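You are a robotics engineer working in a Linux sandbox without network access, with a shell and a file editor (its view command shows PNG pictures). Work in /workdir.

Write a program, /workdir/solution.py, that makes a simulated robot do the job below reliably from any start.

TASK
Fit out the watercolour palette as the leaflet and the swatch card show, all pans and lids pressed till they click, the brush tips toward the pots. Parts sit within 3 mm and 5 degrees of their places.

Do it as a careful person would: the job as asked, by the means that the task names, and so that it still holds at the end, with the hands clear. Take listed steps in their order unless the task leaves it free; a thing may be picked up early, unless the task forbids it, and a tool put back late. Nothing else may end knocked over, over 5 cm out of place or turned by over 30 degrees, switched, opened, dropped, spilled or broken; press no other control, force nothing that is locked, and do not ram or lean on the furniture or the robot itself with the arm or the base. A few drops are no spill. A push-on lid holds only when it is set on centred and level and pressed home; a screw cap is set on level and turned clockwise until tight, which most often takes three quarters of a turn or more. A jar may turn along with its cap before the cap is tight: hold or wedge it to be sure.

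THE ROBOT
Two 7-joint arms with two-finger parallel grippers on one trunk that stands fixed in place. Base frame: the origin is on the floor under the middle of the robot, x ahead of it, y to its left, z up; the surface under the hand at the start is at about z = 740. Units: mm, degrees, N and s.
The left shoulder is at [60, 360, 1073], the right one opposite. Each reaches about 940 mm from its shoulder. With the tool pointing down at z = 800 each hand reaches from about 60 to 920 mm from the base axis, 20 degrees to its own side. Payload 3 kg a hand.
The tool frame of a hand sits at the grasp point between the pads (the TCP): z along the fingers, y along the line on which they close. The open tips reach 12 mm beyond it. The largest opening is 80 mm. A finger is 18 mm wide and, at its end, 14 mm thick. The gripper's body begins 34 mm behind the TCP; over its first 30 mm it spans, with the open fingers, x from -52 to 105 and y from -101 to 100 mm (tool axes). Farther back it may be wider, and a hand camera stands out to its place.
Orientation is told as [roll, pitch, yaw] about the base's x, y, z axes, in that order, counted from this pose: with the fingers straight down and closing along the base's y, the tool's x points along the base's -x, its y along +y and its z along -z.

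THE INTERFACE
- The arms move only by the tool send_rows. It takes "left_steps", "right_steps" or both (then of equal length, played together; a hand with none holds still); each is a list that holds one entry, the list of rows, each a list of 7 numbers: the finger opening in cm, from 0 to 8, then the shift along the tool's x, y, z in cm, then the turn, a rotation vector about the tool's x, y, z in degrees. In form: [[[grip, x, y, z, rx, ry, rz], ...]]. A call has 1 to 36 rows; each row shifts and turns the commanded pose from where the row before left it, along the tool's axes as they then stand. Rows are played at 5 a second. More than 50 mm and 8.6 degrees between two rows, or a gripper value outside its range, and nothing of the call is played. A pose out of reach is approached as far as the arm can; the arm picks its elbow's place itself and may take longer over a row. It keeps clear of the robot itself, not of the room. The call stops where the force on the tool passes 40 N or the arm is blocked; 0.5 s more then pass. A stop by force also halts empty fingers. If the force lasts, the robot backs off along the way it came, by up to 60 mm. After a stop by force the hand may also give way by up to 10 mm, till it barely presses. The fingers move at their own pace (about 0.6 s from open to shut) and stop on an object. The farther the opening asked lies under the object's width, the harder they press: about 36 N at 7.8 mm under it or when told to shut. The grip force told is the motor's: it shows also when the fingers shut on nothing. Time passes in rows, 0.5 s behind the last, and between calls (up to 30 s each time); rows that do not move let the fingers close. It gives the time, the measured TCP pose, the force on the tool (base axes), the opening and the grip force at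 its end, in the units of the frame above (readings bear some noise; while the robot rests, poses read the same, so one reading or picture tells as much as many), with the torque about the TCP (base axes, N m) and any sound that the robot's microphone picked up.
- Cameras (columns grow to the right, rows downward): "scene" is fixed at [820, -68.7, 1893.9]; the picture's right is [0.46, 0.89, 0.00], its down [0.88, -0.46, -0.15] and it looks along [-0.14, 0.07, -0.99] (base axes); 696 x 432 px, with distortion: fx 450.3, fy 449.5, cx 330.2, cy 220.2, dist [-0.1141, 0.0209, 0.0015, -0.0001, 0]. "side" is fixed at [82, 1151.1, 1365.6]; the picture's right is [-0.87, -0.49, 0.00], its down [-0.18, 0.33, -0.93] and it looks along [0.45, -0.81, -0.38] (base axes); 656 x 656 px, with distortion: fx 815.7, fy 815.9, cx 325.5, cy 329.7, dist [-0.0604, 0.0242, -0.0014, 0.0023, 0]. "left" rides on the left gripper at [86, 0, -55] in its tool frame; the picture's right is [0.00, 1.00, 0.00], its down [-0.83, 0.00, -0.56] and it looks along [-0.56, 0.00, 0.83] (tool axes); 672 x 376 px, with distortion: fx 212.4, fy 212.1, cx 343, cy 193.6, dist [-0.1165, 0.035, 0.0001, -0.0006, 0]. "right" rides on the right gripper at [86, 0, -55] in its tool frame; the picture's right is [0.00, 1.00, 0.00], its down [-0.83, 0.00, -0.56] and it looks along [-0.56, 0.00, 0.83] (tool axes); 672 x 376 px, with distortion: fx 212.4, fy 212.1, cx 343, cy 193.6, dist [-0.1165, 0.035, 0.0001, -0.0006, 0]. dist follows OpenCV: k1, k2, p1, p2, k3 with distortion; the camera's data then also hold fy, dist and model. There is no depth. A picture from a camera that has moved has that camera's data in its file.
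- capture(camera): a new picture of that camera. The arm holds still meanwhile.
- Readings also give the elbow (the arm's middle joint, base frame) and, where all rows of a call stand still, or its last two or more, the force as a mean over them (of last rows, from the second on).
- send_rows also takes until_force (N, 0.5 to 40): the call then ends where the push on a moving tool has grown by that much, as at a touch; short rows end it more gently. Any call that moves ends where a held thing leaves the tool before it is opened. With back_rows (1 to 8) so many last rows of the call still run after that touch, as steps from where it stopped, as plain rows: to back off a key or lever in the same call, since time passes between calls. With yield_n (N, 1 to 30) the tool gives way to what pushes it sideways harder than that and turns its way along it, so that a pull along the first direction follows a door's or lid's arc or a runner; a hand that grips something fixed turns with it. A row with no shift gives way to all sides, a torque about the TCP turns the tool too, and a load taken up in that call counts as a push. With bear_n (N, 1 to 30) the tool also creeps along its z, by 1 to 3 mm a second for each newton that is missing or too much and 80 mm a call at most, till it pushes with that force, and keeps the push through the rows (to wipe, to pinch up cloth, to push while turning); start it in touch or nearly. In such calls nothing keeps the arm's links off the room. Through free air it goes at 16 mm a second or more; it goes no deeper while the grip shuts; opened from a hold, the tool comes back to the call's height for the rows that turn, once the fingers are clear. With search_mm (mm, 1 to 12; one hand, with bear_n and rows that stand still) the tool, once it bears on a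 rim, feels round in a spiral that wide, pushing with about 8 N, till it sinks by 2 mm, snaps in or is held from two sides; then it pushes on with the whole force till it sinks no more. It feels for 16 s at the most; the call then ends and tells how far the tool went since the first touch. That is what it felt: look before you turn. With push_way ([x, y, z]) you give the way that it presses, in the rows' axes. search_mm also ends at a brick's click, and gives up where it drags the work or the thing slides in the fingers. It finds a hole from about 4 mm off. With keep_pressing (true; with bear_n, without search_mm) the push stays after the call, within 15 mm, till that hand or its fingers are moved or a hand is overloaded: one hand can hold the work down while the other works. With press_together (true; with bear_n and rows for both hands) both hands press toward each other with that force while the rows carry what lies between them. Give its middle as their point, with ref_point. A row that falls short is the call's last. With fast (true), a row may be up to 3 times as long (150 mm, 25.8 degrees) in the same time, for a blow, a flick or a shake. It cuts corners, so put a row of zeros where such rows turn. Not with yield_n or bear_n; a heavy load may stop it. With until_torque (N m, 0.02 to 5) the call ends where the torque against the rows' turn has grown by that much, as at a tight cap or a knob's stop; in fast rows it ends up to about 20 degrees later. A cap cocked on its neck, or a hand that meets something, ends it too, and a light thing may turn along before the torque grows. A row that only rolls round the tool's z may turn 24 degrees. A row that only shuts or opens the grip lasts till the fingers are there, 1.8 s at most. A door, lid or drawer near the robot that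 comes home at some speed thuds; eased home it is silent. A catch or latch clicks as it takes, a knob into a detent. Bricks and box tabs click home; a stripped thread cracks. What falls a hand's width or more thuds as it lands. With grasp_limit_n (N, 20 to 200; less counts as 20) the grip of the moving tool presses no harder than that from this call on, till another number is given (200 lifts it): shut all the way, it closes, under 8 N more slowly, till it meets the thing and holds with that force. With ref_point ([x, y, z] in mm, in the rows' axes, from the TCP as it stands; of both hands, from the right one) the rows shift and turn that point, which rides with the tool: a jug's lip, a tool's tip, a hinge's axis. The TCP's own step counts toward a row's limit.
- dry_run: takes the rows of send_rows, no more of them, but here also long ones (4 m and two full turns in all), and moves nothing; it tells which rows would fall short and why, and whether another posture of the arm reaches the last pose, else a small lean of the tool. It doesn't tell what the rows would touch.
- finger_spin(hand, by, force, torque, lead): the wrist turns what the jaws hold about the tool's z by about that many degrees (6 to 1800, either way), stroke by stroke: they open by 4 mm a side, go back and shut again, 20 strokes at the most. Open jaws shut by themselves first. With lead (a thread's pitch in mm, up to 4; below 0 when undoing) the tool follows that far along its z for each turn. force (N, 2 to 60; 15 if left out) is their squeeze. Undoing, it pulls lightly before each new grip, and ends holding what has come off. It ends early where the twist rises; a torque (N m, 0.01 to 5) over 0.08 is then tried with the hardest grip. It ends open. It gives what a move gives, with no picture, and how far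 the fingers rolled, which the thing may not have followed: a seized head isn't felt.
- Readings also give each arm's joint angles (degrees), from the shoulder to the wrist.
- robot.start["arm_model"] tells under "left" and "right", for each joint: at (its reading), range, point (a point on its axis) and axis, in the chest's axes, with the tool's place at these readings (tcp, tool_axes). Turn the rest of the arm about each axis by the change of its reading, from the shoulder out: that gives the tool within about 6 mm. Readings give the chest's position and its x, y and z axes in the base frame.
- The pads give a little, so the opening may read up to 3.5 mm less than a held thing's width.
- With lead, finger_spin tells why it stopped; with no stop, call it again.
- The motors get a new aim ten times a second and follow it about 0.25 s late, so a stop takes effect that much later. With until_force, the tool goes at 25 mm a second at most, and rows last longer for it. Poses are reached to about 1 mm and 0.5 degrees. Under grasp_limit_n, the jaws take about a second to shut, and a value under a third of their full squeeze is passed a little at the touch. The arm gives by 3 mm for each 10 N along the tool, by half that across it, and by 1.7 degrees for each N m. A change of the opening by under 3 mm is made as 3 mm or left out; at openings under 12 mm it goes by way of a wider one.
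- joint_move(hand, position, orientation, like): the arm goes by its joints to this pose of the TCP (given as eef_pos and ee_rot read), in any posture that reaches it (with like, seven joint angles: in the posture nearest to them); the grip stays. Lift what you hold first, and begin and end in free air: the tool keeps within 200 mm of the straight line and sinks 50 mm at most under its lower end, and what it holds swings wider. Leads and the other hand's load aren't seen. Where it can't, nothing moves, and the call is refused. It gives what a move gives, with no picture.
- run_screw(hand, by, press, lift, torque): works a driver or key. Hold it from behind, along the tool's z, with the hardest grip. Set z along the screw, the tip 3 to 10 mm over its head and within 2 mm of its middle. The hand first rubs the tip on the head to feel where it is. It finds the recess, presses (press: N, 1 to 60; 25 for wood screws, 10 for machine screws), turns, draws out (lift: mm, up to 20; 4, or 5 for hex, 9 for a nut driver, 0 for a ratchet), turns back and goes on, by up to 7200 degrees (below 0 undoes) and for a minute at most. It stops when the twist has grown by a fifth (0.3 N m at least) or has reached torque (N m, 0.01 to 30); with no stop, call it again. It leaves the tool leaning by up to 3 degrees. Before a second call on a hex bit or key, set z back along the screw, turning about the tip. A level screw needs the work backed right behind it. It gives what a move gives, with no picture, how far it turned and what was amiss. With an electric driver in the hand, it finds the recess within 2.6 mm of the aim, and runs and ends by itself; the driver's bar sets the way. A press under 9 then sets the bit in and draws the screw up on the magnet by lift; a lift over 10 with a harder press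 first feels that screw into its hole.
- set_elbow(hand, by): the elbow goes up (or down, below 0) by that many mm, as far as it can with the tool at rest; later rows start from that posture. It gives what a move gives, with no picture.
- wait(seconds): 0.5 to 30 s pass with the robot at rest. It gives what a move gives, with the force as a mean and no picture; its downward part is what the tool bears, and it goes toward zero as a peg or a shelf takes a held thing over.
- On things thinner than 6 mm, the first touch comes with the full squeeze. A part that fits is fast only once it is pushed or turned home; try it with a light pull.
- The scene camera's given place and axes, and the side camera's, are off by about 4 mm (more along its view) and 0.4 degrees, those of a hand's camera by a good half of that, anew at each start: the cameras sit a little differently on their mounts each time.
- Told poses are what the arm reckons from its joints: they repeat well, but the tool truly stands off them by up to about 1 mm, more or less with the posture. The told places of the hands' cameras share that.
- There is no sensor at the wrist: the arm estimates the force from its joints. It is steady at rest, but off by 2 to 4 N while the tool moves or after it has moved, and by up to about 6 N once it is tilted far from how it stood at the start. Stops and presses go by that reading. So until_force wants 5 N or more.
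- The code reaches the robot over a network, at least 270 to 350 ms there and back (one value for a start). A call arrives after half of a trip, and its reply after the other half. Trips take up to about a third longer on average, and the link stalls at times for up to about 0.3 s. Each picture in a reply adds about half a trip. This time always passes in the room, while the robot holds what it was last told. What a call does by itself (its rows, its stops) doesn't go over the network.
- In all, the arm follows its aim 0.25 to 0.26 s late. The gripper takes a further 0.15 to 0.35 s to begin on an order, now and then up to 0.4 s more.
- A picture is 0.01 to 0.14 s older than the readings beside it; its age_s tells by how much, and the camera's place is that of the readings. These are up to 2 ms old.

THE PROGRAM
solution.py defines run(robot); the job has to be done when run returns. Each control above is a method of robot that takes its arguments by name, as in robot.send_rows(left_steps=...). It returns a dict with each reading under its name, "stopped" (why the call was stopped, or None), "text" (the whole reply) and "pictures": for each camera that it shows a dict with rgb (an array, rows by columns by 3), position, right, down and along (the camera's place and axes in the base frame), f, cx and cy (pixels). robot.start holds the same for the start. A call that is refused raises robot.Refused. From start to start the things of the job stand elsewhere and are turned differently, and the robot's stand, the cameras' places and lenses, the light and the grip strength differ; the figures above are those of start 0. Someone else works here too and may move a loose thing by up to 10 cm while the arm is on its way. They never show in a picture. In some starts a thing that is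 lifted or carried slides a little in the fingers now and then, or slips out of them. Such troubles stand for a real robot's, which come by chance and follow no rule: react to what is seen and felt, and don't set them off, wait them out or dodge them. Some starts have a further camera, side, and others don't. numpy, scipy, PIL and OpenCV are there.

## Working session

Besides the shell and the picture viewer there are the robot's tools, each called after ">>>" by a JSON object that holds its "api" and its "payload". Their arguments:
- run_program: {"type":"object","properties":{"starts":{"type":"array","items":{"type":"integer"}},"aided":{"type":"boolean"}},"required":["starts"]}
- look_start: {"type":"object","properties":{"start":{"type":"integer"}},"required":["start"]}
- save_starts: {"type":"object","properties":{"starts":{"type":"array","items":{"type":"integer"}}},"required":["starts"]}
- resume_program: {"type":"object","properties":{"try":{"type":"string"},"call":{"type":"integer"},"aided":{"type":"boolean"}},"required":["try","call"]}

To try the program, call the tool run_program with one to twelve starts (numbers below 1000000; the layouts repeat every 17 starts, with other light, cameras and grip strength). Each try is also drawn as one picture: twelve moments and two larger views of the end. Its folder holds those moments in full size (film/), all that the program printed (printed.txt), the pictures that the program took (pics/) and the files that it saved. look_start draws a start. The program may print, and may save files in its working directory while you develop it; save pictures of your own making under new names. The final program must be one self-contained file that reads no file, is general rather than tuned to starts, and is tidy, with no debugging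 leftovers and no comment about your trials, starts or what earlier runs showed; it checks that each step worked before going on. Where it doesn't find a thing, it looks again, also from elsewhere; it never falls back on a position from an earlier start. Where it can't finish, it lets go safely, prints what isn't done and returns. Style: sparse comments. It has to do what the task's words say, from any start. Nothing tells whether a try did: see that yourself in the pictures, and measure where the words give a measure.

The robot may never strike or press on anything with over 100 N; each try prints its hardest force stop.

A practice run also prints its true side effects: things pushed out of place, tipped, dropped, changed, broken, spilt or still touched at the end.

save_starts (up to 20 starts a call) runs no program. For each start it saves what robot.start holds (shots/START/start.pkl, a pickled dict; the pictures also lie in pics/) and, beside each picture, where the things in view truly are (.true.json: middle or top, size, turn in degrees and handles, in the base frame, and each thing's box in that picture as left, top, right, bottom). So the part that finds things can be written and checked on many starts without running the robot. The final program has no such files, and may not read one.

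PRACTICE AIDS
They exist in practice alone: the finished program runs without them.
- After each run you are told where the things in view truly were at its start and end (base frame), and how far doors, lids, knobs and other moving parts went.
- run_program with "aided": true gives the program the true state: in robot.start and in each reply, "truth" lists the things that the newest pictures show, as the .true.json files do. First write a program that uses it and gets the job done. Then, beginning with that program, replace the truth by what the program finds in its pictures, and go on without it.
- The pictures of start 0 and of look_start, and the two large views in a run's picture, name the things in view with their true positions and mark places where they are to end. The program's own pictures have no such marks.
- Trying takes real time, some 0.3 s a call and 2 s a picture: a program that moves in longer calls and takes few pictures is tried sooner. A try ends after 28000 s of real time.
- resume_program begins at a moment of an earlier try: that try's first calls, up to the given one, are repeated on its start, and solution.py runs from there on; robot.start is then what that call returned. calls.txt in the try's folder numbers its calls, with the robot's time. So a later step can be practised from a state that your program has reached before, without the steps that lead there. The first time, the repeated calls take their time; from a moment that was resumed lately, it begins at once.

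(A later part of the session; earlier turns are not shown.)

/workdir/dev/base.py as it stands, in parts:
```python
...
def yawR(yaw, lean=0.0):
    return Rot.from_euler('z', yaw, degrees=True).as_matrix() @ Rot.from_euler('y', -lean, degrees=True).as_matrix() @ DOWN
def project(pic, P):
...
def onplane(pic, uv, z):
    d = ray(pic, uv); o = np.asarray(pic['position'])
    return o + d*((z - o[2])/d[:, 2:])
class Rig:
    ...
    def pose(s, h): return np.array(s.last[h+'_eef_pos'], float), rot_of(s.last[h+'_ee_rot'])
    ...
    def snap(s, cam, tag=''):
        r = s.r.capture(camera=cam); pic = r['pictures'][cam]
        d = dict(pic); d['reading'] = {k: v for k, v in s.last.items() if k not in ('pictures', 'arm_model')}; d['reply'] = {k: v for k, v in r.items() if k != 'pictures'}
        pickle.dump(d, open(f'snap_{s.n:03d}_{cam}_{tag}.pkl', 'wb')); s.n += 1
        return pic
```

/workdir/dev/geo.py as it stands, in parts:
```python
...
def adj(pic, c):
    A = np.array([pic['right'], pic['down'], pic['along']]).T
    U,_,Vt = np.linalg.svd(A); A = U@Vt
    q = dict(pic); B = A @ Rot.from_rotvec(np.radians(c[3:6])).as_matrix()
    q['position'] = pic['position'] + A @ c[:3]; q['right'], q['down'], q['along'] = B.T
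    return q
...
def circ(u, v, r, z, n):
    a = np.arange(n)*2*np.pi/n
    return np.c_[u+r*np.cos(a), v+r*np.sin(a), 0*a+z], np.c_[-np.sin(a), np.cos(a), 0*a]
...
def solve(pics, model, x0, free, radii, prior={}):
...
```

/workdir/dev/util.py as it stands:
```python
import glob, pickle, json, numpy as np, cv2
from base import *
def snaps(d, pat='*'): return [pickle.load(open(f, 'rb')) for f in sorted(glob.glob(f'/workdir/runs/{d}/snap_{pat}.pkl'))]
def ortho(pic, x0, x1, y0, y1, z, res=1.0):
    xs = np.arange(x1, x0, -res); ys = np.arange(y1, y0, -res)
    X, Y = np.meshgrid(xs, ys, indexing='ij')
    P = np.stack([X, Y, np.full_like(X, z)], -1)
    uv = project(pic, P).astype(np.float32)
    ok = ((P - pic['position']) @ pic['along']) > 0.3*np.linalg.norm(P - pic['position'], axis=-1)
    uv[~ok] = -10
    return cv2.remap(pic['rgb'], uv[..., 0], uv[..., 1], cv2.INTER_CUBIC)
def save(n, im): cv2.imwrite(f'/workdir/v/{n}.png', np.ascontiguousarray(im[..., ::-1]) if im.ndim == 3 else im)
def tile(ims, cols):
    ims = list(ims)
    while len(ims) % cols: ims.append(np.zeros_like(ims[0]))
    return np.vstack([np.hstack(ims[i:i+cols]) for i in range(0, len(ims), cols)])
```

View /workdir/v/a.png

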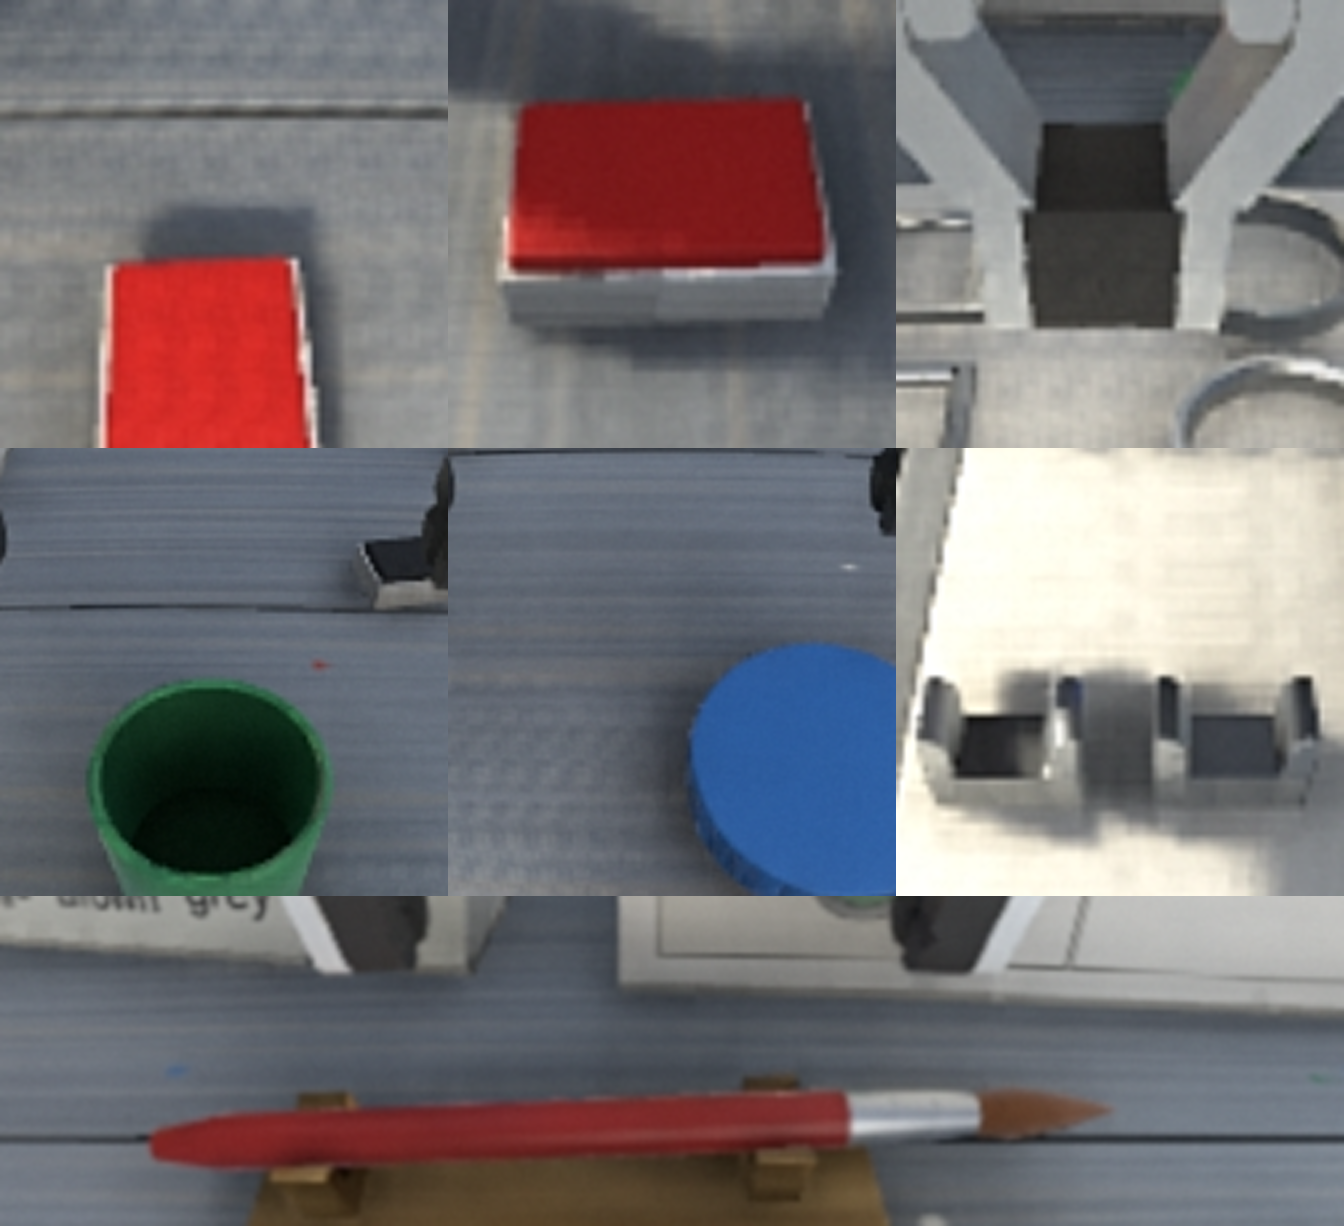

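```bash
cd /workdir/dev && cat > g3.py <<'EOF'
from geo import *
s=snaps('006_start0')
outs=[]
for i in (23,24):
    p=s[i]
    # plane of the leaflet
    def P3(u,v): return np.stack([815+0.48*v,u,742+0.877*v],-1)
    U,V=np.meshgrid(np.arange(-95,-225,-0.1),np.arange(120,20,-0.1))
    uv=project(p,P3(U,V)).astype(np.float32)
    o=cv2.remap(p['rgb'],uv[...,0],uv[...,1],cv2.INTER_CUBIC); outs.append(o)
save('a',outs[0]); pickle.dump(outs,open('leaf.pkl','wb'))
EOF
python3 g3.py
```

```text
(no output)
```

View /workdir/v/a.png

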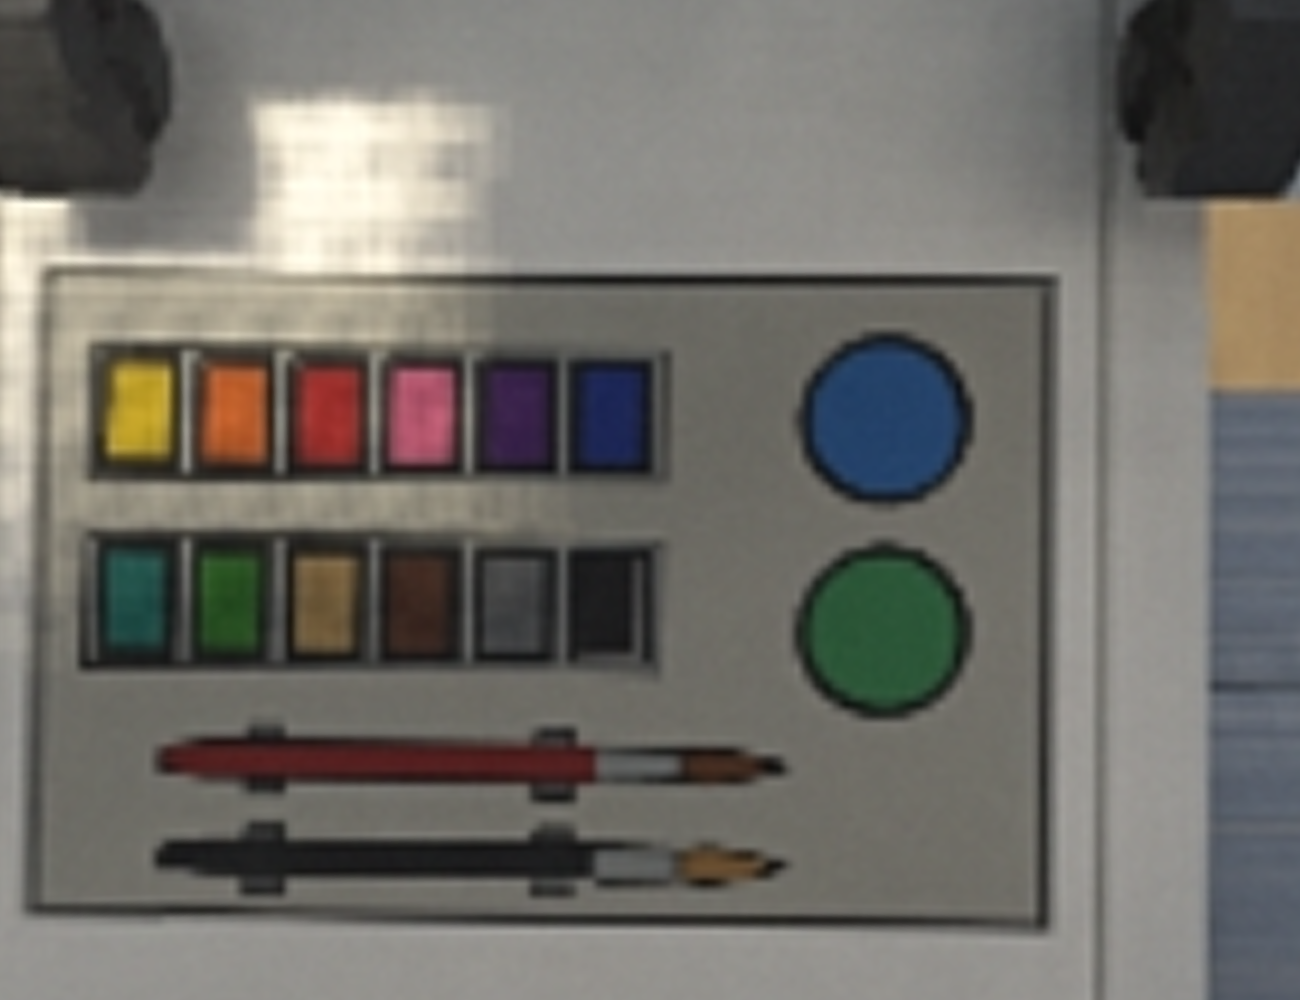

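```bash
cd /workdir
cat >> dev/base.py <<'EOF'
class Rig2(Rig):
    def __init__(s, robot):
        super().__init__(robot); s.cmd = {h: s.pose(h) for h in ('left', 'right')}
    def go(s, h, p=None, R=None, g=None, step=45, hold=0, tag=None, **kw):
        p0, R0 = s.cmd[h]
        if R is None: R = R0
        if p is None: p = p0
        if g is not None: s.grip[h] = g
        p = np.array(p, float)
        rows = s.rows(p0, R0, p, R, s.grip[h], step) + [[s.grip[h]/10, 0, 0, 0, 0, 0, 0]]*hold
        while rows:
            s.last = s.r.send_rows(**{h+'_steps': [rows[:36]]}, **kw); rows = rows[36:]
            if s.last['stopped']: break
        p1, R1 = s.pose(h)
        s.cmd[h] = (p1, R) if s.last['stopped'] or 'bear_n' in kw else (p, R)
        extra = [l for l in s.last['text'].split('\n') if not l.startswith(('left', 'right', 'clock', 'chest'))]
        if tag or extra: print(tag, 'z %.1f' % p1[2], 'err', np.round(p1-p, 1), 'F', s.last[h+'_contact_force'], 'w', s.last[h+'_width'], s.last[h+'_finger_force'], [e[:150] for e in extra])
        return s.last
EOF
cat > dev/e4.py <<'EOF'
def run(robot):
    log = open('log.txt', 'w'); sys.stdout, old = log, sys.stdout
    g = Rig2(robot); h = 'right'
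    g.go('left', [400, 520, 950], yawR(0))
    pans = [((577, -331, 92), 2, 0, (0, 0)), ((425, -430, 0), 0, 0, (1.5, 0)), ((515, -189, 40), 5, 0, (0, 1.5)), ((484, -270, 24), 2, 1, (2.5, 0)), ((411, -14, -8), 3, 1, (0, 2.5))]
    for n, ((x, y, a), k, row, off) in enumerate(pans):
        print('PAN', n, off)
        y += 1.0
        g.go(h, [x, y, 830], yawR(a), 50); g.go(h, [x, y, 785], hold=1); g.snap(h, 'pre')
        g.go(h, [x, y, 757.5], step=15, tag='down'); g.go(h, g=0, hold=2, tag='grip'); g.snap(h, 'grip')
        g.go(h, [x, y, 800], step=20, tag='up'); g.snap(h, 'held')
        w = np.array([642.4 - 54*row + off[0], 49.95 - (k-2.5)*27.06 + off[1]])
        g.go(h, [*w, 800], yawR(90)); g.snap(h, 'over')
        g.go(h, [*w, 778], step=15, tag='hover'); g.snap(h, 'hover')
        if n == 0:
            for z in np.arange(774, 760, -1):
                r = g.go(h, [*w, z], hold=2, tag='step')
                if r['stopped'] or r[h+'_contact_force'][2] > 28: break
        else:
            g.go(h, [*w, 762], step=1, until_force=25, tag='push')
        print(list(g.last))
        g.snap(h, 'in')
        g.go(h, g=40, hold=1, tag='open'); g.go(h, [*w, 800]); g.snap(h, 'after')
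    g.go(h, [640, 30, 850], yawR(0, -15), 80); g.snap(h, 'end')
    sys.stdout = old; log.close()
EOF
cat dev/base.py dev/e4.py > solution.py
```

```text
(no output)
```

>>> {"api": "run_program", "payload": {"starts": [0]}}

```text
start 0: the program ran to its end; ended at 140 s after 101 calls; force stops 0; side effects: none; picture: runs/007_start0/film.png
truly, at the start (base frame, mm): watercolour palette middle [590.0, 0.0, 753.0], turned -90.0 degrees; water pot middle [863.0, -423.0, 759.0], turned -87.0 degrees; water pot middle [684.0, -297.0, 759.0], turned -107.0 degrees; watercolour brush middle [757.0, 202.0, 758.0], turned -87.0 degrees; watercolour brush middle [717.0, 200.0, 758.0], turned -87.0 degrees; watercolour pan middle [425.0, -430.0, 746.0], turned 0.0 degrees; watercolour pan middle [450.0, 211.0, 746.0], turned 143.0 degrees; watercolour pan middle [577.0, -331.0, 746.0], turned 92.0 degrees; watercolour pan middle [550.0, 244.0, 746.0], turned -2.0 degrees; watercolour pan middle [693.0, 336.0, 746.0], turned 76.0 degrees; watercolour pan middle [515.0, -189.0, 746.0], turned 40.0 degrees; watercolour pan middle [719.0, 60.0, 746.0], turned 159.0 degrees; watercolour pan middle [738.0, -172.0, 746.0], turned -7.0 degrees; watercolour pan middle [484.0, -270.0, 746.0], turned -156.0 degrees; watercolour pan middle [411.0, -14.0, 746.0], turned 172.0 degrees; watercolour pan middle [463.0, 105.0, 746.0], turned 172.0 degrees
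truly, at the end (base frame, mm): watercolour palette middle [590.0, 0.0, 753.0], turned -90.0 degrees; water pot middle [863.0, -423.0, 759.0], turned -87.0 degrees; water pot middle [684.0, -297.0, 759.0], turned -107.0 degrees; watercolour brush middle [757.0, 202.0, 758.0], turned -87.0 degrees; watercolour brush middle [717.0, 200.0, 758.0], turned -87.0 degrees; watercolour pan middle [642.0, 117.0, 758.0], turned 90.0 degrees; watercolour pan middle [450.0, 211.0, 746.0], turned 143.0 degrees; watercolour pan middle [643.0, 63.0, 758.0], turned 90.0 degrees; watercolour pan middle [550.0, 244.0, 746.0], turned -2.0 degrees; watercolour pan middle [693.0, 336.0, 746.0], turned 76.0 degrees; watercolour pan middle [643.0, -18.0, 758.0], turned 90.0 degrees; watercolour pan middle [719.0, 60.0, 746.0], turned 159.0 degrees; watercolour pan middle [738.0, -172.0, 746.0], turned -7.0 degrees; watercolour pan middle [592.0, 62.0, 759.0], turned -89.0 degrees; watercolour pan middle [589.0, 37.0, 759.0], turned -91.0 degrees; watercolour pan middle [463.0, 105.0, 746.0], turned 172.0 degrees
```

```bash
cd /workdir && cut -c1-400 runs/007_start0/log.txt | awk '!/^\[/ || !s++'
```

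```text
PAN 0 (0, 0)
down z 757.1 err [ 0.1  0.1 -0.4] F [0.2, -1.2, -0.8] w 49.9 0.1 []
grip z 756.8 err [-0.1  0.1 -0.7] F [0.5, -0.5, -1.7] w 28.9 36.4 []
up z 799.8 err [ 0.2 -0.1 -0.2] F [0.8, -0.9, -2.7] w 28.9 36.6 []
hover z 777.5 err [-0.6  0.2 -0.5] F [-0.4, 0.0, -3.7] w 28.9 36.5 []
step z 773.5 err [-0.4  0.2 -0.5] F [-1.8, -1.6, -3.3] w 28.9 36.3 []
step z 772.3 err [-0.5  0.1 -0.7] F [-1.8, 0.0, -2.6] w 28.9 35.9 []
step z 771.6 err [-0.6  0.1 -0.4] F [-0.4, -0.1, -1.5] w 28.9 35.8 []
step z 770.5 err [-0.6  0.  -0.5] F [-0.2, 0.0, -0.3] w 28.9 36.1 []
step z 769.4 err [-0.4 -0.2 -0.6] F [0.3, -0.8, -1.0] w 28.9 36.4 []
step z 769.4 err [-0.2  0.   0.4] F [0.3, -0.6, 1.0] w 28.9 35.8 []
step z 769.3 err [-0.1  0.   1.3] F [-0.3, -0.9, 3.0] w 28.9 35.7 []
step z 769.3 err [0.1 0.3 2.3] F [-1.0, -1.4, 5.0] w 28.9 35.7 []
step z 769.3 err [0.1 0.3 3.3] F [-0.8, -0.7, 6.1] w 28.9 35.9 []
step z 769.2 err [0.1 0.3 4.2] F [-1.4, -1.3, 8.0] w 28.9 36.6 []
step z 769.2 err [0.1 0.3 5.2] F [-1.4, -1.1, 7.8] w 28.9 35.9 []
step z 769.2 err [0.1 0.3 6.2] F [-2.4, -1.8, 9.7] w 28.9 35.4 []
step z 769.2 err [0.1 0.3 7.2] F [-3.1, -2.4, 11.7] w 28.9 36.2 []
step z 769.1 err [0.  0.5 8.1] F [-4.0, -3.2, 13.7] w 28.9 36.1 []
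['stopped', 'text', 'clock', 'left_eef_pos', 'left_ee_rot', 'left_contact_force', 'left_mean force', 'left_wrist_torque', 'left_width', 'left_finger_force', 'left_joint angles', 'left_elbow', 'right_eef_pos', 'right_ee_rot', 'right_contact_force', 'right_mean force', 'right_wrist_torque', 'right_width', 'right_finger_force', 'right_joint angles', 'right_elbow', "right joints allow a turn about the
open z 768.3 err [0.2 0.3 7.3] F [2.5, -1.1, -3.3] w 39.9 0.1 []
PAN 1 (1.5, 0)
down z 757.1 err [-0.4  0.2 -0.4] F [0.9, -0.3, -2.1] w 49.9 0.0 []
grip z 757.2 err [-0.5  0.2 -0.3] F [0.7, -0.5, -2.2] w 28.8 35.5 []
up z 799.4 err [-0.7  0.4 -0.6] F [0.8, -0.2, -3.8] w 28.8 36.1 []
hover z 777.8 err [-1.1  0.3 -0.2] F [0.4, -0.3, -2.0] w 28.8 35.9 []
push z 772.6 err [-1.  -0.3 10.6] F [-0.9, -0.7, -2.0] w 28.8 36.3 ["stopped in row 16 (right hand): the force on the tool changed by as much as was asked; the commanded pose now lies on the row's line, as far along as "]
open z 772.7 err [0.1 0.2 0.1] F [-0.3, 0.0, -1.4] w 39.8 0.1 []
PAN 2 (0, 1.5)
down z 758.1 err [0.9 0.2 0.6] F [0.0, 0.0, -1.3] w 49.8 0.0 []
grip z 757.3 err [ 0.7  0.2 -0.2] F [0.8, -0.2, -2.7] w 28.9 35.8 []
up z 800.0 err [1.1 0.  0. ] F [-0.5, -0.5, -2.2] w 28.9 36.0 []
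hover z 778.3 err [0.5 0.6 0.3] F [-0.1, -0.4, -1.2] w 28.9 36.4 []
push z 770.6 err [ 0.4 -0.7  8.6] F [-6.8, -7.5, 14.4] w 28.9 35.6 []
open z 770.4 err [ 0.4 -0.7  8.4] F [0.3, -0.3, -1.6] w 39.9 0.1 []
PAN 3 (2.5, 0)
down z 757.4 err [ 0.8  0.8 -0.1] F [-0.3, -0.2, -1.2] w 49.9 0.1 []
grip z 757.4 err [ 0.8  0.8 -0.1] F [-0.2, -0.2, -1.1] w 28.8 36.1 []
up z 799.8 err [ 0.8  0.5 -0.2] F [2.0, 0.5, -2.8] w 28.8 36.0 []
hover z 777.5 err [ 0.3  0.9 -0.5] F [-0.6, -0.3, -1.9] w 28.8 35.8 []
push z 772.4 err [ 1.5  1.8 10.4] F [-6.3, -5.2, 18.8] w 28.8 36.1 []
open z 772.3 err [ 1.6  1.8 10.3] F [0.2, -1.1, -1.1] w 39.8 0.0 []
PAN 4 (0, 2.5)
down z 757.8 err [0.7 0.8 0.3] F [1.6, -0.2, -2.4] w 49.8 0.0 []
grip z 757.7 err [0.8 0.6 0.2] F [1.7, -0.3, -2.7] w 28.8 36.0 []
up z 800.1 err [0.9 0.5 0.1] F [1.1, 1.1, -2.8] w 28.8 36.2 []
hover z 777.9 err [ 0.4  0.5 -0.1] F [0.0, -0.4, -3.4] w 28.8 36.2 []
push z 773.1 err [ 1.3  1.1 11.1] F [0.4, 0.1, -0.6] w 28.8 35.4 ["stopped in row 16 (right hand): the force on the tool changed by as much as was asked; the commanded pose now lies on the row's line, as far along as "]
open z 773.0 err [ 0.  -0.1 -0.1] F [1.8, -1.4, -1.8] w 39.8 0.1 []
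```

```bash
cd /workdir && python3 - <<'EOF'
t=open('dev/base.py').read()
t=t.replace("""        s.cmd[h] = (p1, R) if s.last['stopped'] or 'bear_n' in kw else (p, R)""","""        s.cmd[h] = (p1, R) if s.last['stopped'] or 'bear_n' in kw else (p, R) if 'until_force' in kw or tag == 'step' else ((p+p1)/2 if np.abs(p-p1).max() < 2 else p1, R)""")
t=t.replace("[e[:150] for e in extra]","[e[:260] for e in extra], 't', s.last['clock']")
open('dev/base.py','w').write(t)
EOF
cat > dev/e4.py <<'EOF'
def run(robot):
    log = open('log.txt', 'w'); sys.stdout, old = log, sys.stdout
    g = Rig2(robot); h = 'right'
    g.go('left', [400, 520, 950], yawR(0))
    pans = [((577, -331, 92), 2, 0, (0, 0)), ((425, -430, 0), 0, 0, (0, 0)), ((515, -189, 40), 5, 0, (0, 0)), ((484, -270, 24), 2, 1, (2.5, 0)), ((411, -14, -8), 3, 1, (0, 2.5))]
    for n, ((x, y, a), k, row, off) in enumerate(pans):
        print('PAN', n, off)
        y += 1.0
        g.go(h, [x, y, 830], yawR(a), 50); g.go(h, [x, y, 785], hold=1)
        g.go(h, [x, y, 757.5], step=15); g.go(h, g=0, hold=2, tag='grip')
        g.go(h, [x, y, 800], step=20)
        w = np.array([642.4 - 54*row + off[0], 49.95 - (k-2.5)*27.06 + off[1]])
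        g.go(h, [*w, 800], yawR(90))
        g.go(h, [*w, 776], step=15, tag='hover')
        if n == 0:
            for z in np.arange(764, 740, -2):
                r = g.go(h, [*w, z], hold=2, step=3, tag='step')
                if r['stopped'] or r[h+'_contact_force'][2] > 32: break
        elif n == 1:
            g.go(h, [*w, 770], step=2, tag='down')
            for f in (10, 15, 20, 25, 30): g.go(h, hold=6, bear_n=f, tag=f'bear{f}')
        elif n == 2:
            g.go(h, [*w, 770], step=2, tag='down'); g.go(h, g=36, hold=1); g.go(h, [*w, 785]); g.go(h, g=0, hold=1); g.go(h, [*w, 778], step=4, tag='top')
            for f in (10, 20, 30): g.go(h, hold=6, bear_n=f, tag=f'bear{f}')
        elif n == 3:
            g.go(h, [*w, 773], step=2, tag='down')
            g.go(h, hold=2, bear_n=25, search_mm=4, tag='search')
        else:
            g.go(h, [*w, 773], step=2, tag='down')
            g.go(h, hold=8, bear_n=8, yield_n=2, tag='yield'); g.go(h, hold=8, bear_n=25, yield_n=2, tag='yield')
        g.snap(h, 'in')
        g.go(h, g=40, hold=1, tag='open'); g.go(h, [*w, 800]); g.snap(h, 'after')
    g.go(h, [640, 30, 850], yawR(0, -15), 80); g.snap(h, 'end')
    sys.stdout = old; log.close()
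EOF
cat dev/base.py dev/e4.py > solution.py
```

```text
(no output)
```

>>> {"api": "run_program", "payload": {"starts": [0]}}

```text
start 0: the program ran to its end; ended at 161 s after 86 calls; force stops 4, the hardest at 42 N; side effects: none; picture: runs/008_start0/film.png
truly, at the start (base frame, mm): watercolour palette middle [590.0, 0.0, 753.0], turned -90.0 degrees; water pot middle [863.0, -423.0, 759.0], turned -87.0 degrees; water pot middle [684.0, -297.0, 759.0], turned -107.0 degrees; watercolour brush middle [757.0, 202.0, 758.0], turned -87.0 degrees; watercolour brush middle [717.0, 200.0, 758.0], turned -87.0 degrees; watercolour pan middle [425.0, -430.0, 746.0], turned 0.0 degrees; watercolour pan middle [450.0, 211.0, 746.0], turned 143.0 degrees; watercolour pan middle [577.0, -331.0, 746.0], turned 92.0 degrees; watercolour pan middle [550.0, 244.0, 746.0], turned -2.0 degrees; watercolour pan middle [693.0, 336.0, 746.0], turned 76.0 degrees; watercolour pan middle [515.0, -189.0, 746.0], turned 40.0 degrees; watercolour pan middle [719.0, 60.0, 746.0], turned 159.0 degrees; watercolour pan middle [738.0, -172.0, 746.0], turned -7.0 degrees; watercolour pan middle [484.0, -270.0, 746.0], turned -156.0 degrees; watercolour pan middle [411.0, -14.0, 746.0], turned 172.0 degrees; watercolour pan middle [463.0, 105.0, 746.0], turned 172.0 degrees
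truly, at the end (base frame, mm): watercolour palette middle [393.0, -224.0, 753.0], turned -140.0 degrees; water pot middle [863.0, -423.0, 759.0], turned -87.0 degrees; water pot middle [684.0, -297.0, 759.0], turned -107.0 degrees; watercolour brush middle [757.0, 202.0, 758.0], turned -87.0 degrees; watercolour brush middle [717.0, 200.0, 758.0], turned -87.0 degrees; watercolour pan middle [424.0, -430.0, 746.0], turned 1.0 degrees; watercolour pan middle [450.0, 211.0, 746.0], turned 143.0 degrees; watercolour pan middle [473.0, -224.0, 757.0], turned 40.0 degrees; watercolour pan middle [550.0, 244.0, 746.0], turned -2.0 degrees; watercolour pan middle [693.0, 336.0, 746.0], turned 76.0 degrees; watercolour pan middle [285.0, -337.0, 746.0], turned 40.0 degrees; watercolour pan middle [719.0, 60.0, 746.0], turned 159.0 degrees; watercolour pan middle [738.0, -172.0, 746.0], turned -7.0 degrees; watercolour pan middle [319.0, -378.0, 746.0], turned -140.0 degrees; watercolour pan middle [591.0, 39.0, 746.0], turned -90.0 degrees; watercolour pan middle [463.0, 105.0, 746.0], turned 172.0 degrees
```

```bash
cd /workdir && cut -c1-500 runs/008_start0/log.txt
```

```text
PAN 0 (0, 0)
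grip z 757.3 err [ 0.1  0.2 -0.1] F [-0.3, 0.2, -1.9] w 28.9 36.3 [] t 10.3
hover z 777.0 err [-0.6  0.1  1. ] F [0.0, 0.7, -2.8] w 28.9 35.8 [] t 15.7
step z 769.4 err [0.1 0.4 5.4] F [-5.9, -3.4, 8.4] w 28.9 35.9 [] t 17.9
step z 769.4 err [0.1 0.5 7.4] F [-7.7, -2.7, 11.7] w 28.9 35.9 [] t 19.3
step z 768.4 err [0.  0.6 8.4] F [-7.0, -4.6, 15.1] w 28.9 35.7 ['heard: snap'] t 20.7
step z 768.4 err [ 0.1  0.7 10.4] F [-12.0, -7.3, 19.6] w 28.9 35.7 [] t 22.1
step z 768.3 err [ 0.1  0.7 12.3] F [-14.2, -9.0, 24.0] w 28.9 35.8 [] t 23.6
step z 768.2 err [ 0.2  0.8 14.2] F [-13.5, -7.4, 26.0] w 28.9 35.4 [] t 25.0
step z 768.1 err [ 0.3  0.8 16.1] F [-14.5, -8.5, 28.1] w 28.9 36.2 [] t 26.4
step z 768.1 err [ 0.3  0.9 18.1] F [-13.4, -9.5, 30.8] w 28.9 36.2 [] t 27.8
step z 768.3 err [ 0.5  0.9 20.3] F [-6.9, -3.9, 3.4] w 28.9 36.1 ['stops so far: 1, the hardest at 42 N', 'stopped in row 2 (right hand): the force on the tool passed its limit at 42 N (the readings are from after the stop); the commanded pose is now the measured one'] t 29.0
open z 768.3 err [0. 0. 0.] F [0.2, -1.5, -1.4] w 39.9 0.0 ['stops so far: 1, the hardest at 42 N'] t 31.7
None z 798.3 err [ 0.3 -0.2 -1.7] F [0.1, -1.4, -3.2] w 39.9 0.2 ['stops so far: 1, the hardest at 42 N'] t 32.7
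PAN 1 (0, 0)
None z 829.1 err [ 2.7  0.2 -0.9] F [-1.4, -0.7, -4.3] w 49.9 0.2 ['stops so far: 1, the hardest at 42 N'] t 37.2
None z 785.6 err [-1.5 -1.   0.6] F [1.6, -0.1, -2.6] w 49.9 0.1 ['stops so far: 1, the hardest at 42 N'] t 39.1
None z 757.3 err [-0.8  0.  -0.2] F [-0.4, 0.6, -2.8] w 49.9 0.0 ['stops so far: 1, the hardest at 42 N'] t 40.4
grip z 757.3 err [-0.6 -0.1 -0.1] F [0.4, 1.0, -1.9] w 28.8 35.9 ['stops so far: 1, the hardest at 42 N'] t 42.4
None z 799.6 err [-0.4 -0.7 -0.4] F [-0.3, 1.6, -3.0] w 0.0 26.3 ['stops so far: 1, the hardest at 42 N', 'stopped in row 3 (right hand): the held thing left the tool; the commanded pose is now the measured one'] t 44.0
None z 799.4 err [-0.9 -0.1 -0.6] F [1.9, -3.6, -1.8] w 0.0 26.5 ['stops so far: 1, the hardest at 42 N'] t 47.6
hover z 776.4 err [-0.7  1.3  0.4] F [-0.7, 0.0, -1.3] w 0.0 26.4 ['stops so far: 1, the hardest at 42 N'] t 48.8
down z 769.5 err [-0.2  0.2 -0.5] F [1.9, -0.2, -1.6] w 0.0 26.4 ['stops so far: 1, the hardest at 42 N'] t 50.4
bear10 z 764.4 err [ 0.  -0.1 -5.4] F [-5.6, -5.8, 10.1] w 0.0 27.1 ['stops so far: 1, the hardest at 42 N'] t 52.6
bear15 z 764.4 err [0.1 0.1 0. ] F [-8.2, -8.1, 15.8] w 0.0 26.9 ['stops so far: 1, the hardest at 42 N'] t 54.8
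bear20 z 764.4 err [0.1 0.1 0. ] F [-9.7, -9.5, 19.0] w 0.0 26.6 ['stops so far: 1, the hardest at 42 N'] t 57.1
bear25 z 764.4 err [0.1 0.1 0. ] F [-12.0, -11.4, 24.6] w 0.0 26.5 ['stops so far: 1, the hardest at 42 N'] t 59.3
bear30 z 764.3 err [ 0.2  0.1 -0.1] F [-13.4, -12.0, 30.9] w 0.0 26.7 ['stops so far: 1, the hardest at 42 N'] t 61.5
open z 764.4 err [0.5 0.4 0.1] F [-0.3, 1.0, -2.6] w 2.2 0.1 ['stops so far: 1, the hardest at 42 N'] t 68.8
None z 777.3 err [ -0.9  -0.6 -22.7] F [-0.4, -1.7, -9.8] w 2.2 0.1 ['stops so far: 1, the hardest at 42 N'] t 69.9
PAN 2 (0, 0)
None z 831.6 err [ 0.8 -0.5  1.6] F [1.8, -1.4, -7.6] w 2.2 0.0 ['stops so far: 1, the hardest at 42 N'] t 73.4
None z 787.1 err [ 0.9 -0.1  2.1] F [2.2, 0.7, -7.5] w 2.2 0.0 ['stops so far: 1, the hardest at 42 N'] t 75.3
None z 765.1 err [1.2 0.  7.6] F [-0.5, -0.6, -3.3] w 1.8 0.1 ['stops so far: 2, the hardest at 42 N', 'stopped in row 2 (right hand): the force on the tool passed its limit at 40 N (the readings are from after the stop); the commanded pose is now the measured one'] t 76.7
grip z 765.1 err [0. 0. 0.] F [0.1, -1.0, -2.7] w 1.8 0.0 ['stops so far: 2, the hardest at 42 N'] t 83.0
None z 800.2 err [0.8 0.9 0.2] F [-0.3, 0.5, -3.3] w 0.0 27.9 ['stops so far: 2, the hardest at 42 N'] t 84.7
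None z 796.4 err [ 0.9  0.3 -3.6] F [0.2, -0.2, -1.0] w 0.0 28.4 ['stops so far: 2, the hardest at 42 N'] t 86.9
hover z 776.1 err [-0.1 -0.1  0.1] F [-0.2, 0.1, -1.3] w 0.0 28.2 ['stops so far: 2, the hardest at 42 N'] t 88.8
down z 770.9 err [ 0.  -0.   0.9] F [-0.3, -1.3, -1.9] w 0.0 28.1 ['stops so far: 2, the hardest at 42 N'] t 90.5
None z 771.0 err [ 0.  -0.   0.5] F [-0.3, -1.3, -1.8] w 36.0 0.1 ['stops so far: 2, the hardest at 42 N'] t 92.1
None z 785.3 err [0.7 0.2 0.3] F [-0.3, -1.3, -1.6] w 36.0 0.1 ['stops so far: 2, the hardest at 42 N'] t 93.2
None z 785.2 err [0.1 0.2 0.1] F [-0.5, -1.3, -1.8] w 0.0 27.7 ['stops so far: 2, the hardest at 42 N'] t 94.8
top z 777.7 err [ 0.1 -0.3 -0.3] F [-1.1, -0.8, -1.6] w 0.0 28.1 ['stops so far: 2, the hardest at 42 N'] t 96.0
bear10 z 753.4 err [ -0.5  -0.3 -24.5] F [-6.3, -4.9, 12.2] w 0.0 27.6 ['stops so far: 2, the hardest at 42 N'] t 98.2
bear20 z 753.4 err [0. 0. 0.] F [-10.6, -7.6, 20.2] w 0.0 28.2 ['stops so far: 2, the hardest at 42 N'] t 100.4
bear30 z 753.3 err [ 0.  -0.1 -0.1] F [-13.9, -8.9, 30.0] w 0.0 27.8 ['stops so far: 2, the hardest at 42 N'] t 102.7
open z 753.4 err [ 0.4 -0.2  0.1] F [-1.1, -1.5, -2.4] w 40.0 0.0 ['stops so far: 2, the hardest at 42 N'] t 105.8
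None z 784.1 err [ -0.3   0.6 -15.9] F [-1.8, -2.3, -4.2] w 40.0 0.2 ['stops so far: 2, the hardest at 42 N'] t 107.1
PAN 3 (2.5, 0)
None z 835.1 err [0.3 1.4 5.1] F [-1.1, 0.7, -2.5] w 49.9 0.0 ['stops so far: 2, the hardest at 42 N'] t 110.2
None z 784.9 err [-0.8 -1.2 -0.1] F [0.2, -0.2, -1.1] w 49.9 0.1 ['stops so far: 2, the hardest at 42 N'] t 111.6
None z 776.0 err [-0.6 -1.1 18.5] F [-1.2, -1.2, 0.2] w 49.9 0.0 ['stops so far: 3, the hardest at 42 N', 'stopped in row 2 (right hand): the force on the tool passed its limit at 40 N (the readings are from after the stop); the commanded pose is now the measured one'] t 112.8
grip z 776.0 err [-0.1  0.   0. ] F [-0.5, -0.4, -2.3] w 0.0 26.9 ['stops so far: 3, the hardest at 42 N'] t 114.8
None z 799.7 err [-0.6  0.1 -0.3] F [-0.9, 0.1, -2.3] w 0.0 26.6 ['stops so far: 3, the hardest at 42 N'] t 116.0
None z 795.0 err [-0.4  0.6 -5. ] F [1.6, -0.7, -1.8] w 0.0 27.1 ['stops so far: 3, the hardest at 42 N'] t 118.9
hover z 776.3 err [-0.3 -0.8  0.3] F [2.3, 0.8, -2.9] w 0.0 26.8 ['stops so far: 3, the hardest at 42 N'] t 120.1
down z 772.6 err [ 0.2 -0.4 -0.4] F [1.7, -0.3, -1.7] w 0.0 26.9 ['stops so far: 3, the hardest at 42 N'] t 121.3
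search z 753.3 err [ -5.3  -2.  -19.5] F [0.2, -1.2, 0.2] w 0.0 26.6 ['the right tool went since the first touch: [-5.3, -1.5, 0.0]', 'stops so far: 4, the hardest at 42 N', 'stopped in row 3 (right hand): the force on the tool passed its limit at 40 N (the readings are from after the stop); the commanded pose is now the measured one'] t 129.0
open z 753.3 err [ 1.1 -0.5  0. ] F [1.7, 0.3, -1.4] w 40.0 0.0 ['stops so far: 4, the hardest at 42 N'] t 131.3
None z 799.2 err [ 0.3  0.5 -0.8] F [-0.4, 0.0, -2.1] w 40.0 0.1 ['stops so far: 4, the hardest at 42 N'] t 132.5
PAN 4 (0, 2.5)
None z 830.7 err [-0.4  2.   0.7] F [0.0, -0.4, -1.9] w 49.9 0.1 ['stops so far: 4, the hardest at 42 N'] t 136.4
None z 785.4 err [-0.3 -0.6  0.4] F [-1.4, -0.5, -1.9] w 49.9 0.0 ['stops so far: 4, the hardest at 42 N'] t 137.8
None z 756.8 err [ 0.  -0.9 -0.7] F [0.3, 1.8, -2.2] w 49.9 0.1 ['stops so far: 4, the hardest at 42 N'] t 139.0
grip z 757.1 err [-0.1 -0.5 -0. ] F [0.0, 1.6, -2.2] w 28.9 35.8 ['stops so far: 4, the hardest at 42 N'] t 140.8
None z 799.9 err [ 0.1  0.3 -0.1] F [0.4, -0.6, -3.3] w 28.9 36.3 ['stops so far: 4, the hardest at 42 N'] t 142.2
None z 799.3 err [ 0.8 -1.1 -0.7] F [0.4, 0.5, -1.1] w 28.9 35.7 ['stops so far: 4, the hardest at 42 N'] t 145.7
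hover z 776.1 err [ 0.3 -0.9  0.1] F [1.1, -0.3, -1.6] w 28.9 36.3 ['stops so far: 4, the hardest at 42 N'] t 146.9
down z 773.1 err [-0.5 -0.4  0.1] F [-0.9, -1.0, -1.7] w 28.9 35.9 ['stops so far: 4, the hardest at 42 N'] t 148.1
yield z 757.5 err [  2.1   0.7 -15.5] F [0.0, 0.3, 6.5] w 28.9 35.7 ['stops so far: 4, the hardest at 42 N'] t 150.7
yield z 757.2 err [ 0.4  0.3 -0.3] F [-0.4, 0.2, 24.0] w 28.8 35.7 ['stops so far: 4, the hardest at 42 N'] t 153.3
open z 756.8 err [-0.3  0.  -0.4] F [2.0, -1.4, -3.2] w 39.9 0.1 ['stops so far: 4, the hardest at 42 N'] t 156.0
None z 785.0 err [ -4.1  -3.  -15. ] F [1.0, -0.7, -1.5] w 39.9 0.1 ['stops so far: 4, the hardest at 42 N'] t 157.2
None z 848.9 err [ 1.   0.8 -1.1] F [1.5, -0.4, -2.9] w 80.0 0.2 ['stops so far: 4, the hardest at 42 N'] t 160.9
```

```bash
cd /workdir
cd dev && cat > g4.py <<'EOF'
from geo import *
s=snaps('006_start0'); x=pickle.load(open('x1.pkl','rb')); c=np.array([x[f'c{i}'] for i in range(6)])
def O(i,z,u0,u1,v0,v1,res=0.125):
    o=ortho(adj(s[i],c),x['x']+v0,x['x']+v1,x['y']-u1,x['y']-u0,z,res).copy()
    for u in range(u0,u1+1):
        if u%5==0: cv2.line(o,(int((u-u0)/res),0),(int((u-u0)/res),8 if u%10 else 20),(255,0,0))
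    for v in range(v0,v1+1):
        if v%5==0: cv2.line(o,(0,int((v1-v)/res)),(8 if v%10 else 20,int((v1-v)/res)),(255,0,0))
    return o
save('a',np.hstack([O(11,765.5,-10,20,-90,-30),O(11,757,-10,20,-90,-30),O(9,765.5,-10,20,-90,-30),O(10,765.5,-90,-60,-90,-30),O(10,757,-90,-60,-90,-30)]))
# lids
def m(y,q):
    P,T=circ(y['lx'],y['ly'],y['r'],y['lz'],60); P2,T2=circ(y['lx'],y['ly'],y['r'],740,60)
    f=np.einsum('ij,ij->i',np.cross(T,[0,0,1]),q['position']-P)
    return np.vstack([P,P2]),np.vstack([T,T2]),np.zeros(120),np.r_[f<1e9,f>10]
for name,vs,uv in (('blue',(22,21),(672-1-246-368*3/8-5,376-1-90-320*3/8)),('green',(7,21),(672-1-507,376-1-80-75))):
    p0=onplane(adj(s[vs[0]],c),[uv],750)[0]
    y=dict(x); y.update(lx=p0[0],ly=p0[1],r=22,lz=750)
    y=solve([s[i] for i in vs],m,y,['lx','ly'],[12,8,5]); y=solve([s[i] for i in vs],m,y,['lx','ly','r','lz'],[4,3,2])
EOF
python3 g4.py
```

```text
rms 1.9473824172809164 109
{'lx': 665.98, 'ly': -452.48}
rms 0.4249885995903803 105
{'lx': 665.73, 'ly': -451.76, 'r': 22.3, 'lz': 752.24}
rms 2.025077041304472 150
{'lx': 733.48, 'ly': -100.06}
rms 0.3909655081310797 150
{'lx': 732.25, 'ly': -100.78, 'r': 22.35, 'lz': 752.15}
```

View /workdir/v/a.png

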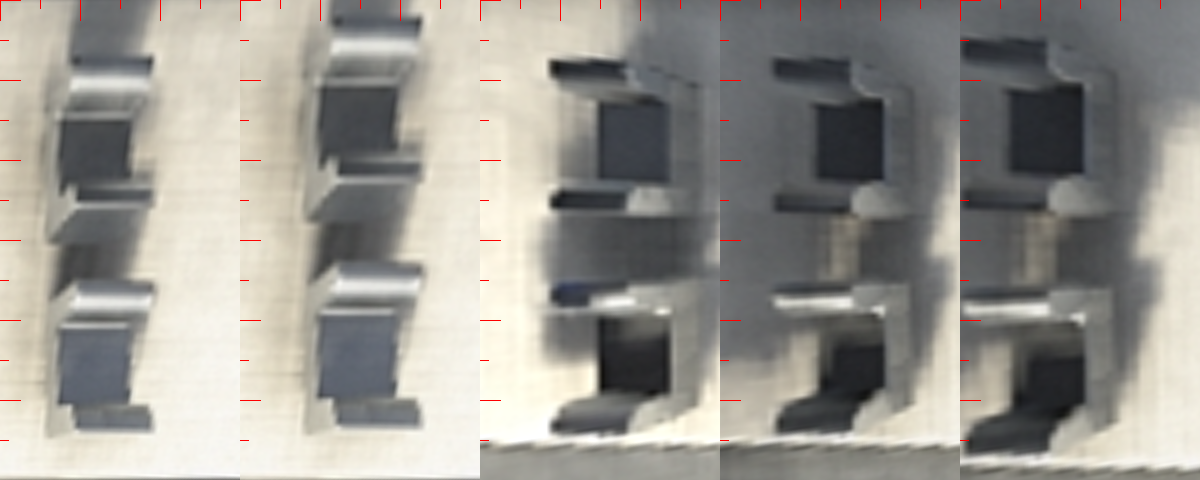

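```bash
cd /workdir
python3 - <<'EOF'
t=open('dev/base.py').read()
t=t.replace("('left', 'right', 'clock', 'chest')","('left', 'right', 'clock', 'chest', 'stops so')")
open('dev/base.py','w').write(t)
EOF
cat > dev/e5.py <<'EOF'
def run(robot):
    log = open('log.txt', 'w'); sys.stdout, old = log, sys.stdout
    try: body(robot)
    finally: sys.stdout = old; log.close()
def body(robot):
    g = Rig2(robot); h = 'right'
    g.go('left', [400, 520, 950], yawR(0))
    p0, R0 = g.cmd[h]
    for tgt in ([863, -423, 770], [800, -423, 770]):
        r = robot.dry_run(right_steps=[g.rows(p0, R0, np.array(tgt, float), yawR(0), 80, 4000, 700)]); print({k: v for k, v in r.items() if k != 'text'}, r['text'])
    def carry(p, Rp, w, q, Rq, zs, f, wide, zc, way=None):
        g.go(h, [*p[:2], 850], Rp, wide); g.go(h, [*p[:2], p[2]+40], hold=1); g.snap(h, 'pre')
        g.go(h, p, step=15, tag='down'); g.go(h, g=0, hold=2, tag='grip')
        r = g.go(h, [*p[:2], zc], step=20, tag='up')
        if r['stopped']: g.go(h, g=wide); return carry(p, Rp, w, q, Rq, zs, f, wide, zc, way)
        g.snap(h, 'held')
        r = g.go(h, [*q, zc], Rq, step=30)
        assert not r['stopped']
        g.go(h, [*q, zs+22], step=15, tag='hover'); g.snap(h, 'hover')
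        g.go(h, [*q, zs+11], step=5, tag='hover'); g.snap(h, 'hover')
        for k in f: g.go(h, hold=8, bear_n=k, yield_n=2, tag=f'bear{k}', **({'push_way': way} if way else {}))
        g.snap(h, 'in'); g.go(h, g=w, hold=1, tag='open'); g.go(h, [*g.cmd[h][0][:2], 840], step=20); g.snap(h, 'after')
    ring = {'b': (589.88+50.17, 1.43-96.97), 'g': (589.88-7.6, 1.43-96.97)}
    R = yawR(0, 15)
    print('BLUE POT'); carry([863, -422, 768], R, 52, ring['b'], R, 780, (6, 15, 25), 64, 820, [float(v) for v in R.T @ [0, 0, -1]])
    print('GREEN POT'); carry([684, -296, 768], yawR(0), 52, ring['g'], yawR(0), 780, (6, 15, 25), 64, 820)
    print('BLUE LID'); carry([665.7, -451.8, 755], yawR(0), 54, ring['b'], yawR(0), 797, (6, 12, 18, 24, 30), 64, 825)
    print('GREEN LID'); carry([732.3, -100.8, 755], yawR(0), 54, ring['g'], yawR(0), 797, (6, 12, 18, 24, 30), 64, 825)
    g.go(h, [450, -400, 950]); h = 'left'
    for name, c, v in (('RED', (757, 202), -46.7), ('BLACK', (717, 200), -74.7)):
        a = np.radians(-87); p = np.array(c) - 18*np.array([np.cos(a), np.sin(a)])
        print(name); carry([*p, 765], yawR(-87), 15, (590+v-0.5, 38.5), yawR(-90), 768, (6, 12, 18, 25), 24, 810)
    g.go(h, [640, 0, 860], yawR(0, -15), 80); g.snap(h, 'end'); g.go(h, [570, 30, 810], yawR(0, -5), 80); g.snap(h, 'end')
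EOF
cat dev/base.py dev/e5.py > solution.py
```

```text
(no output)
```

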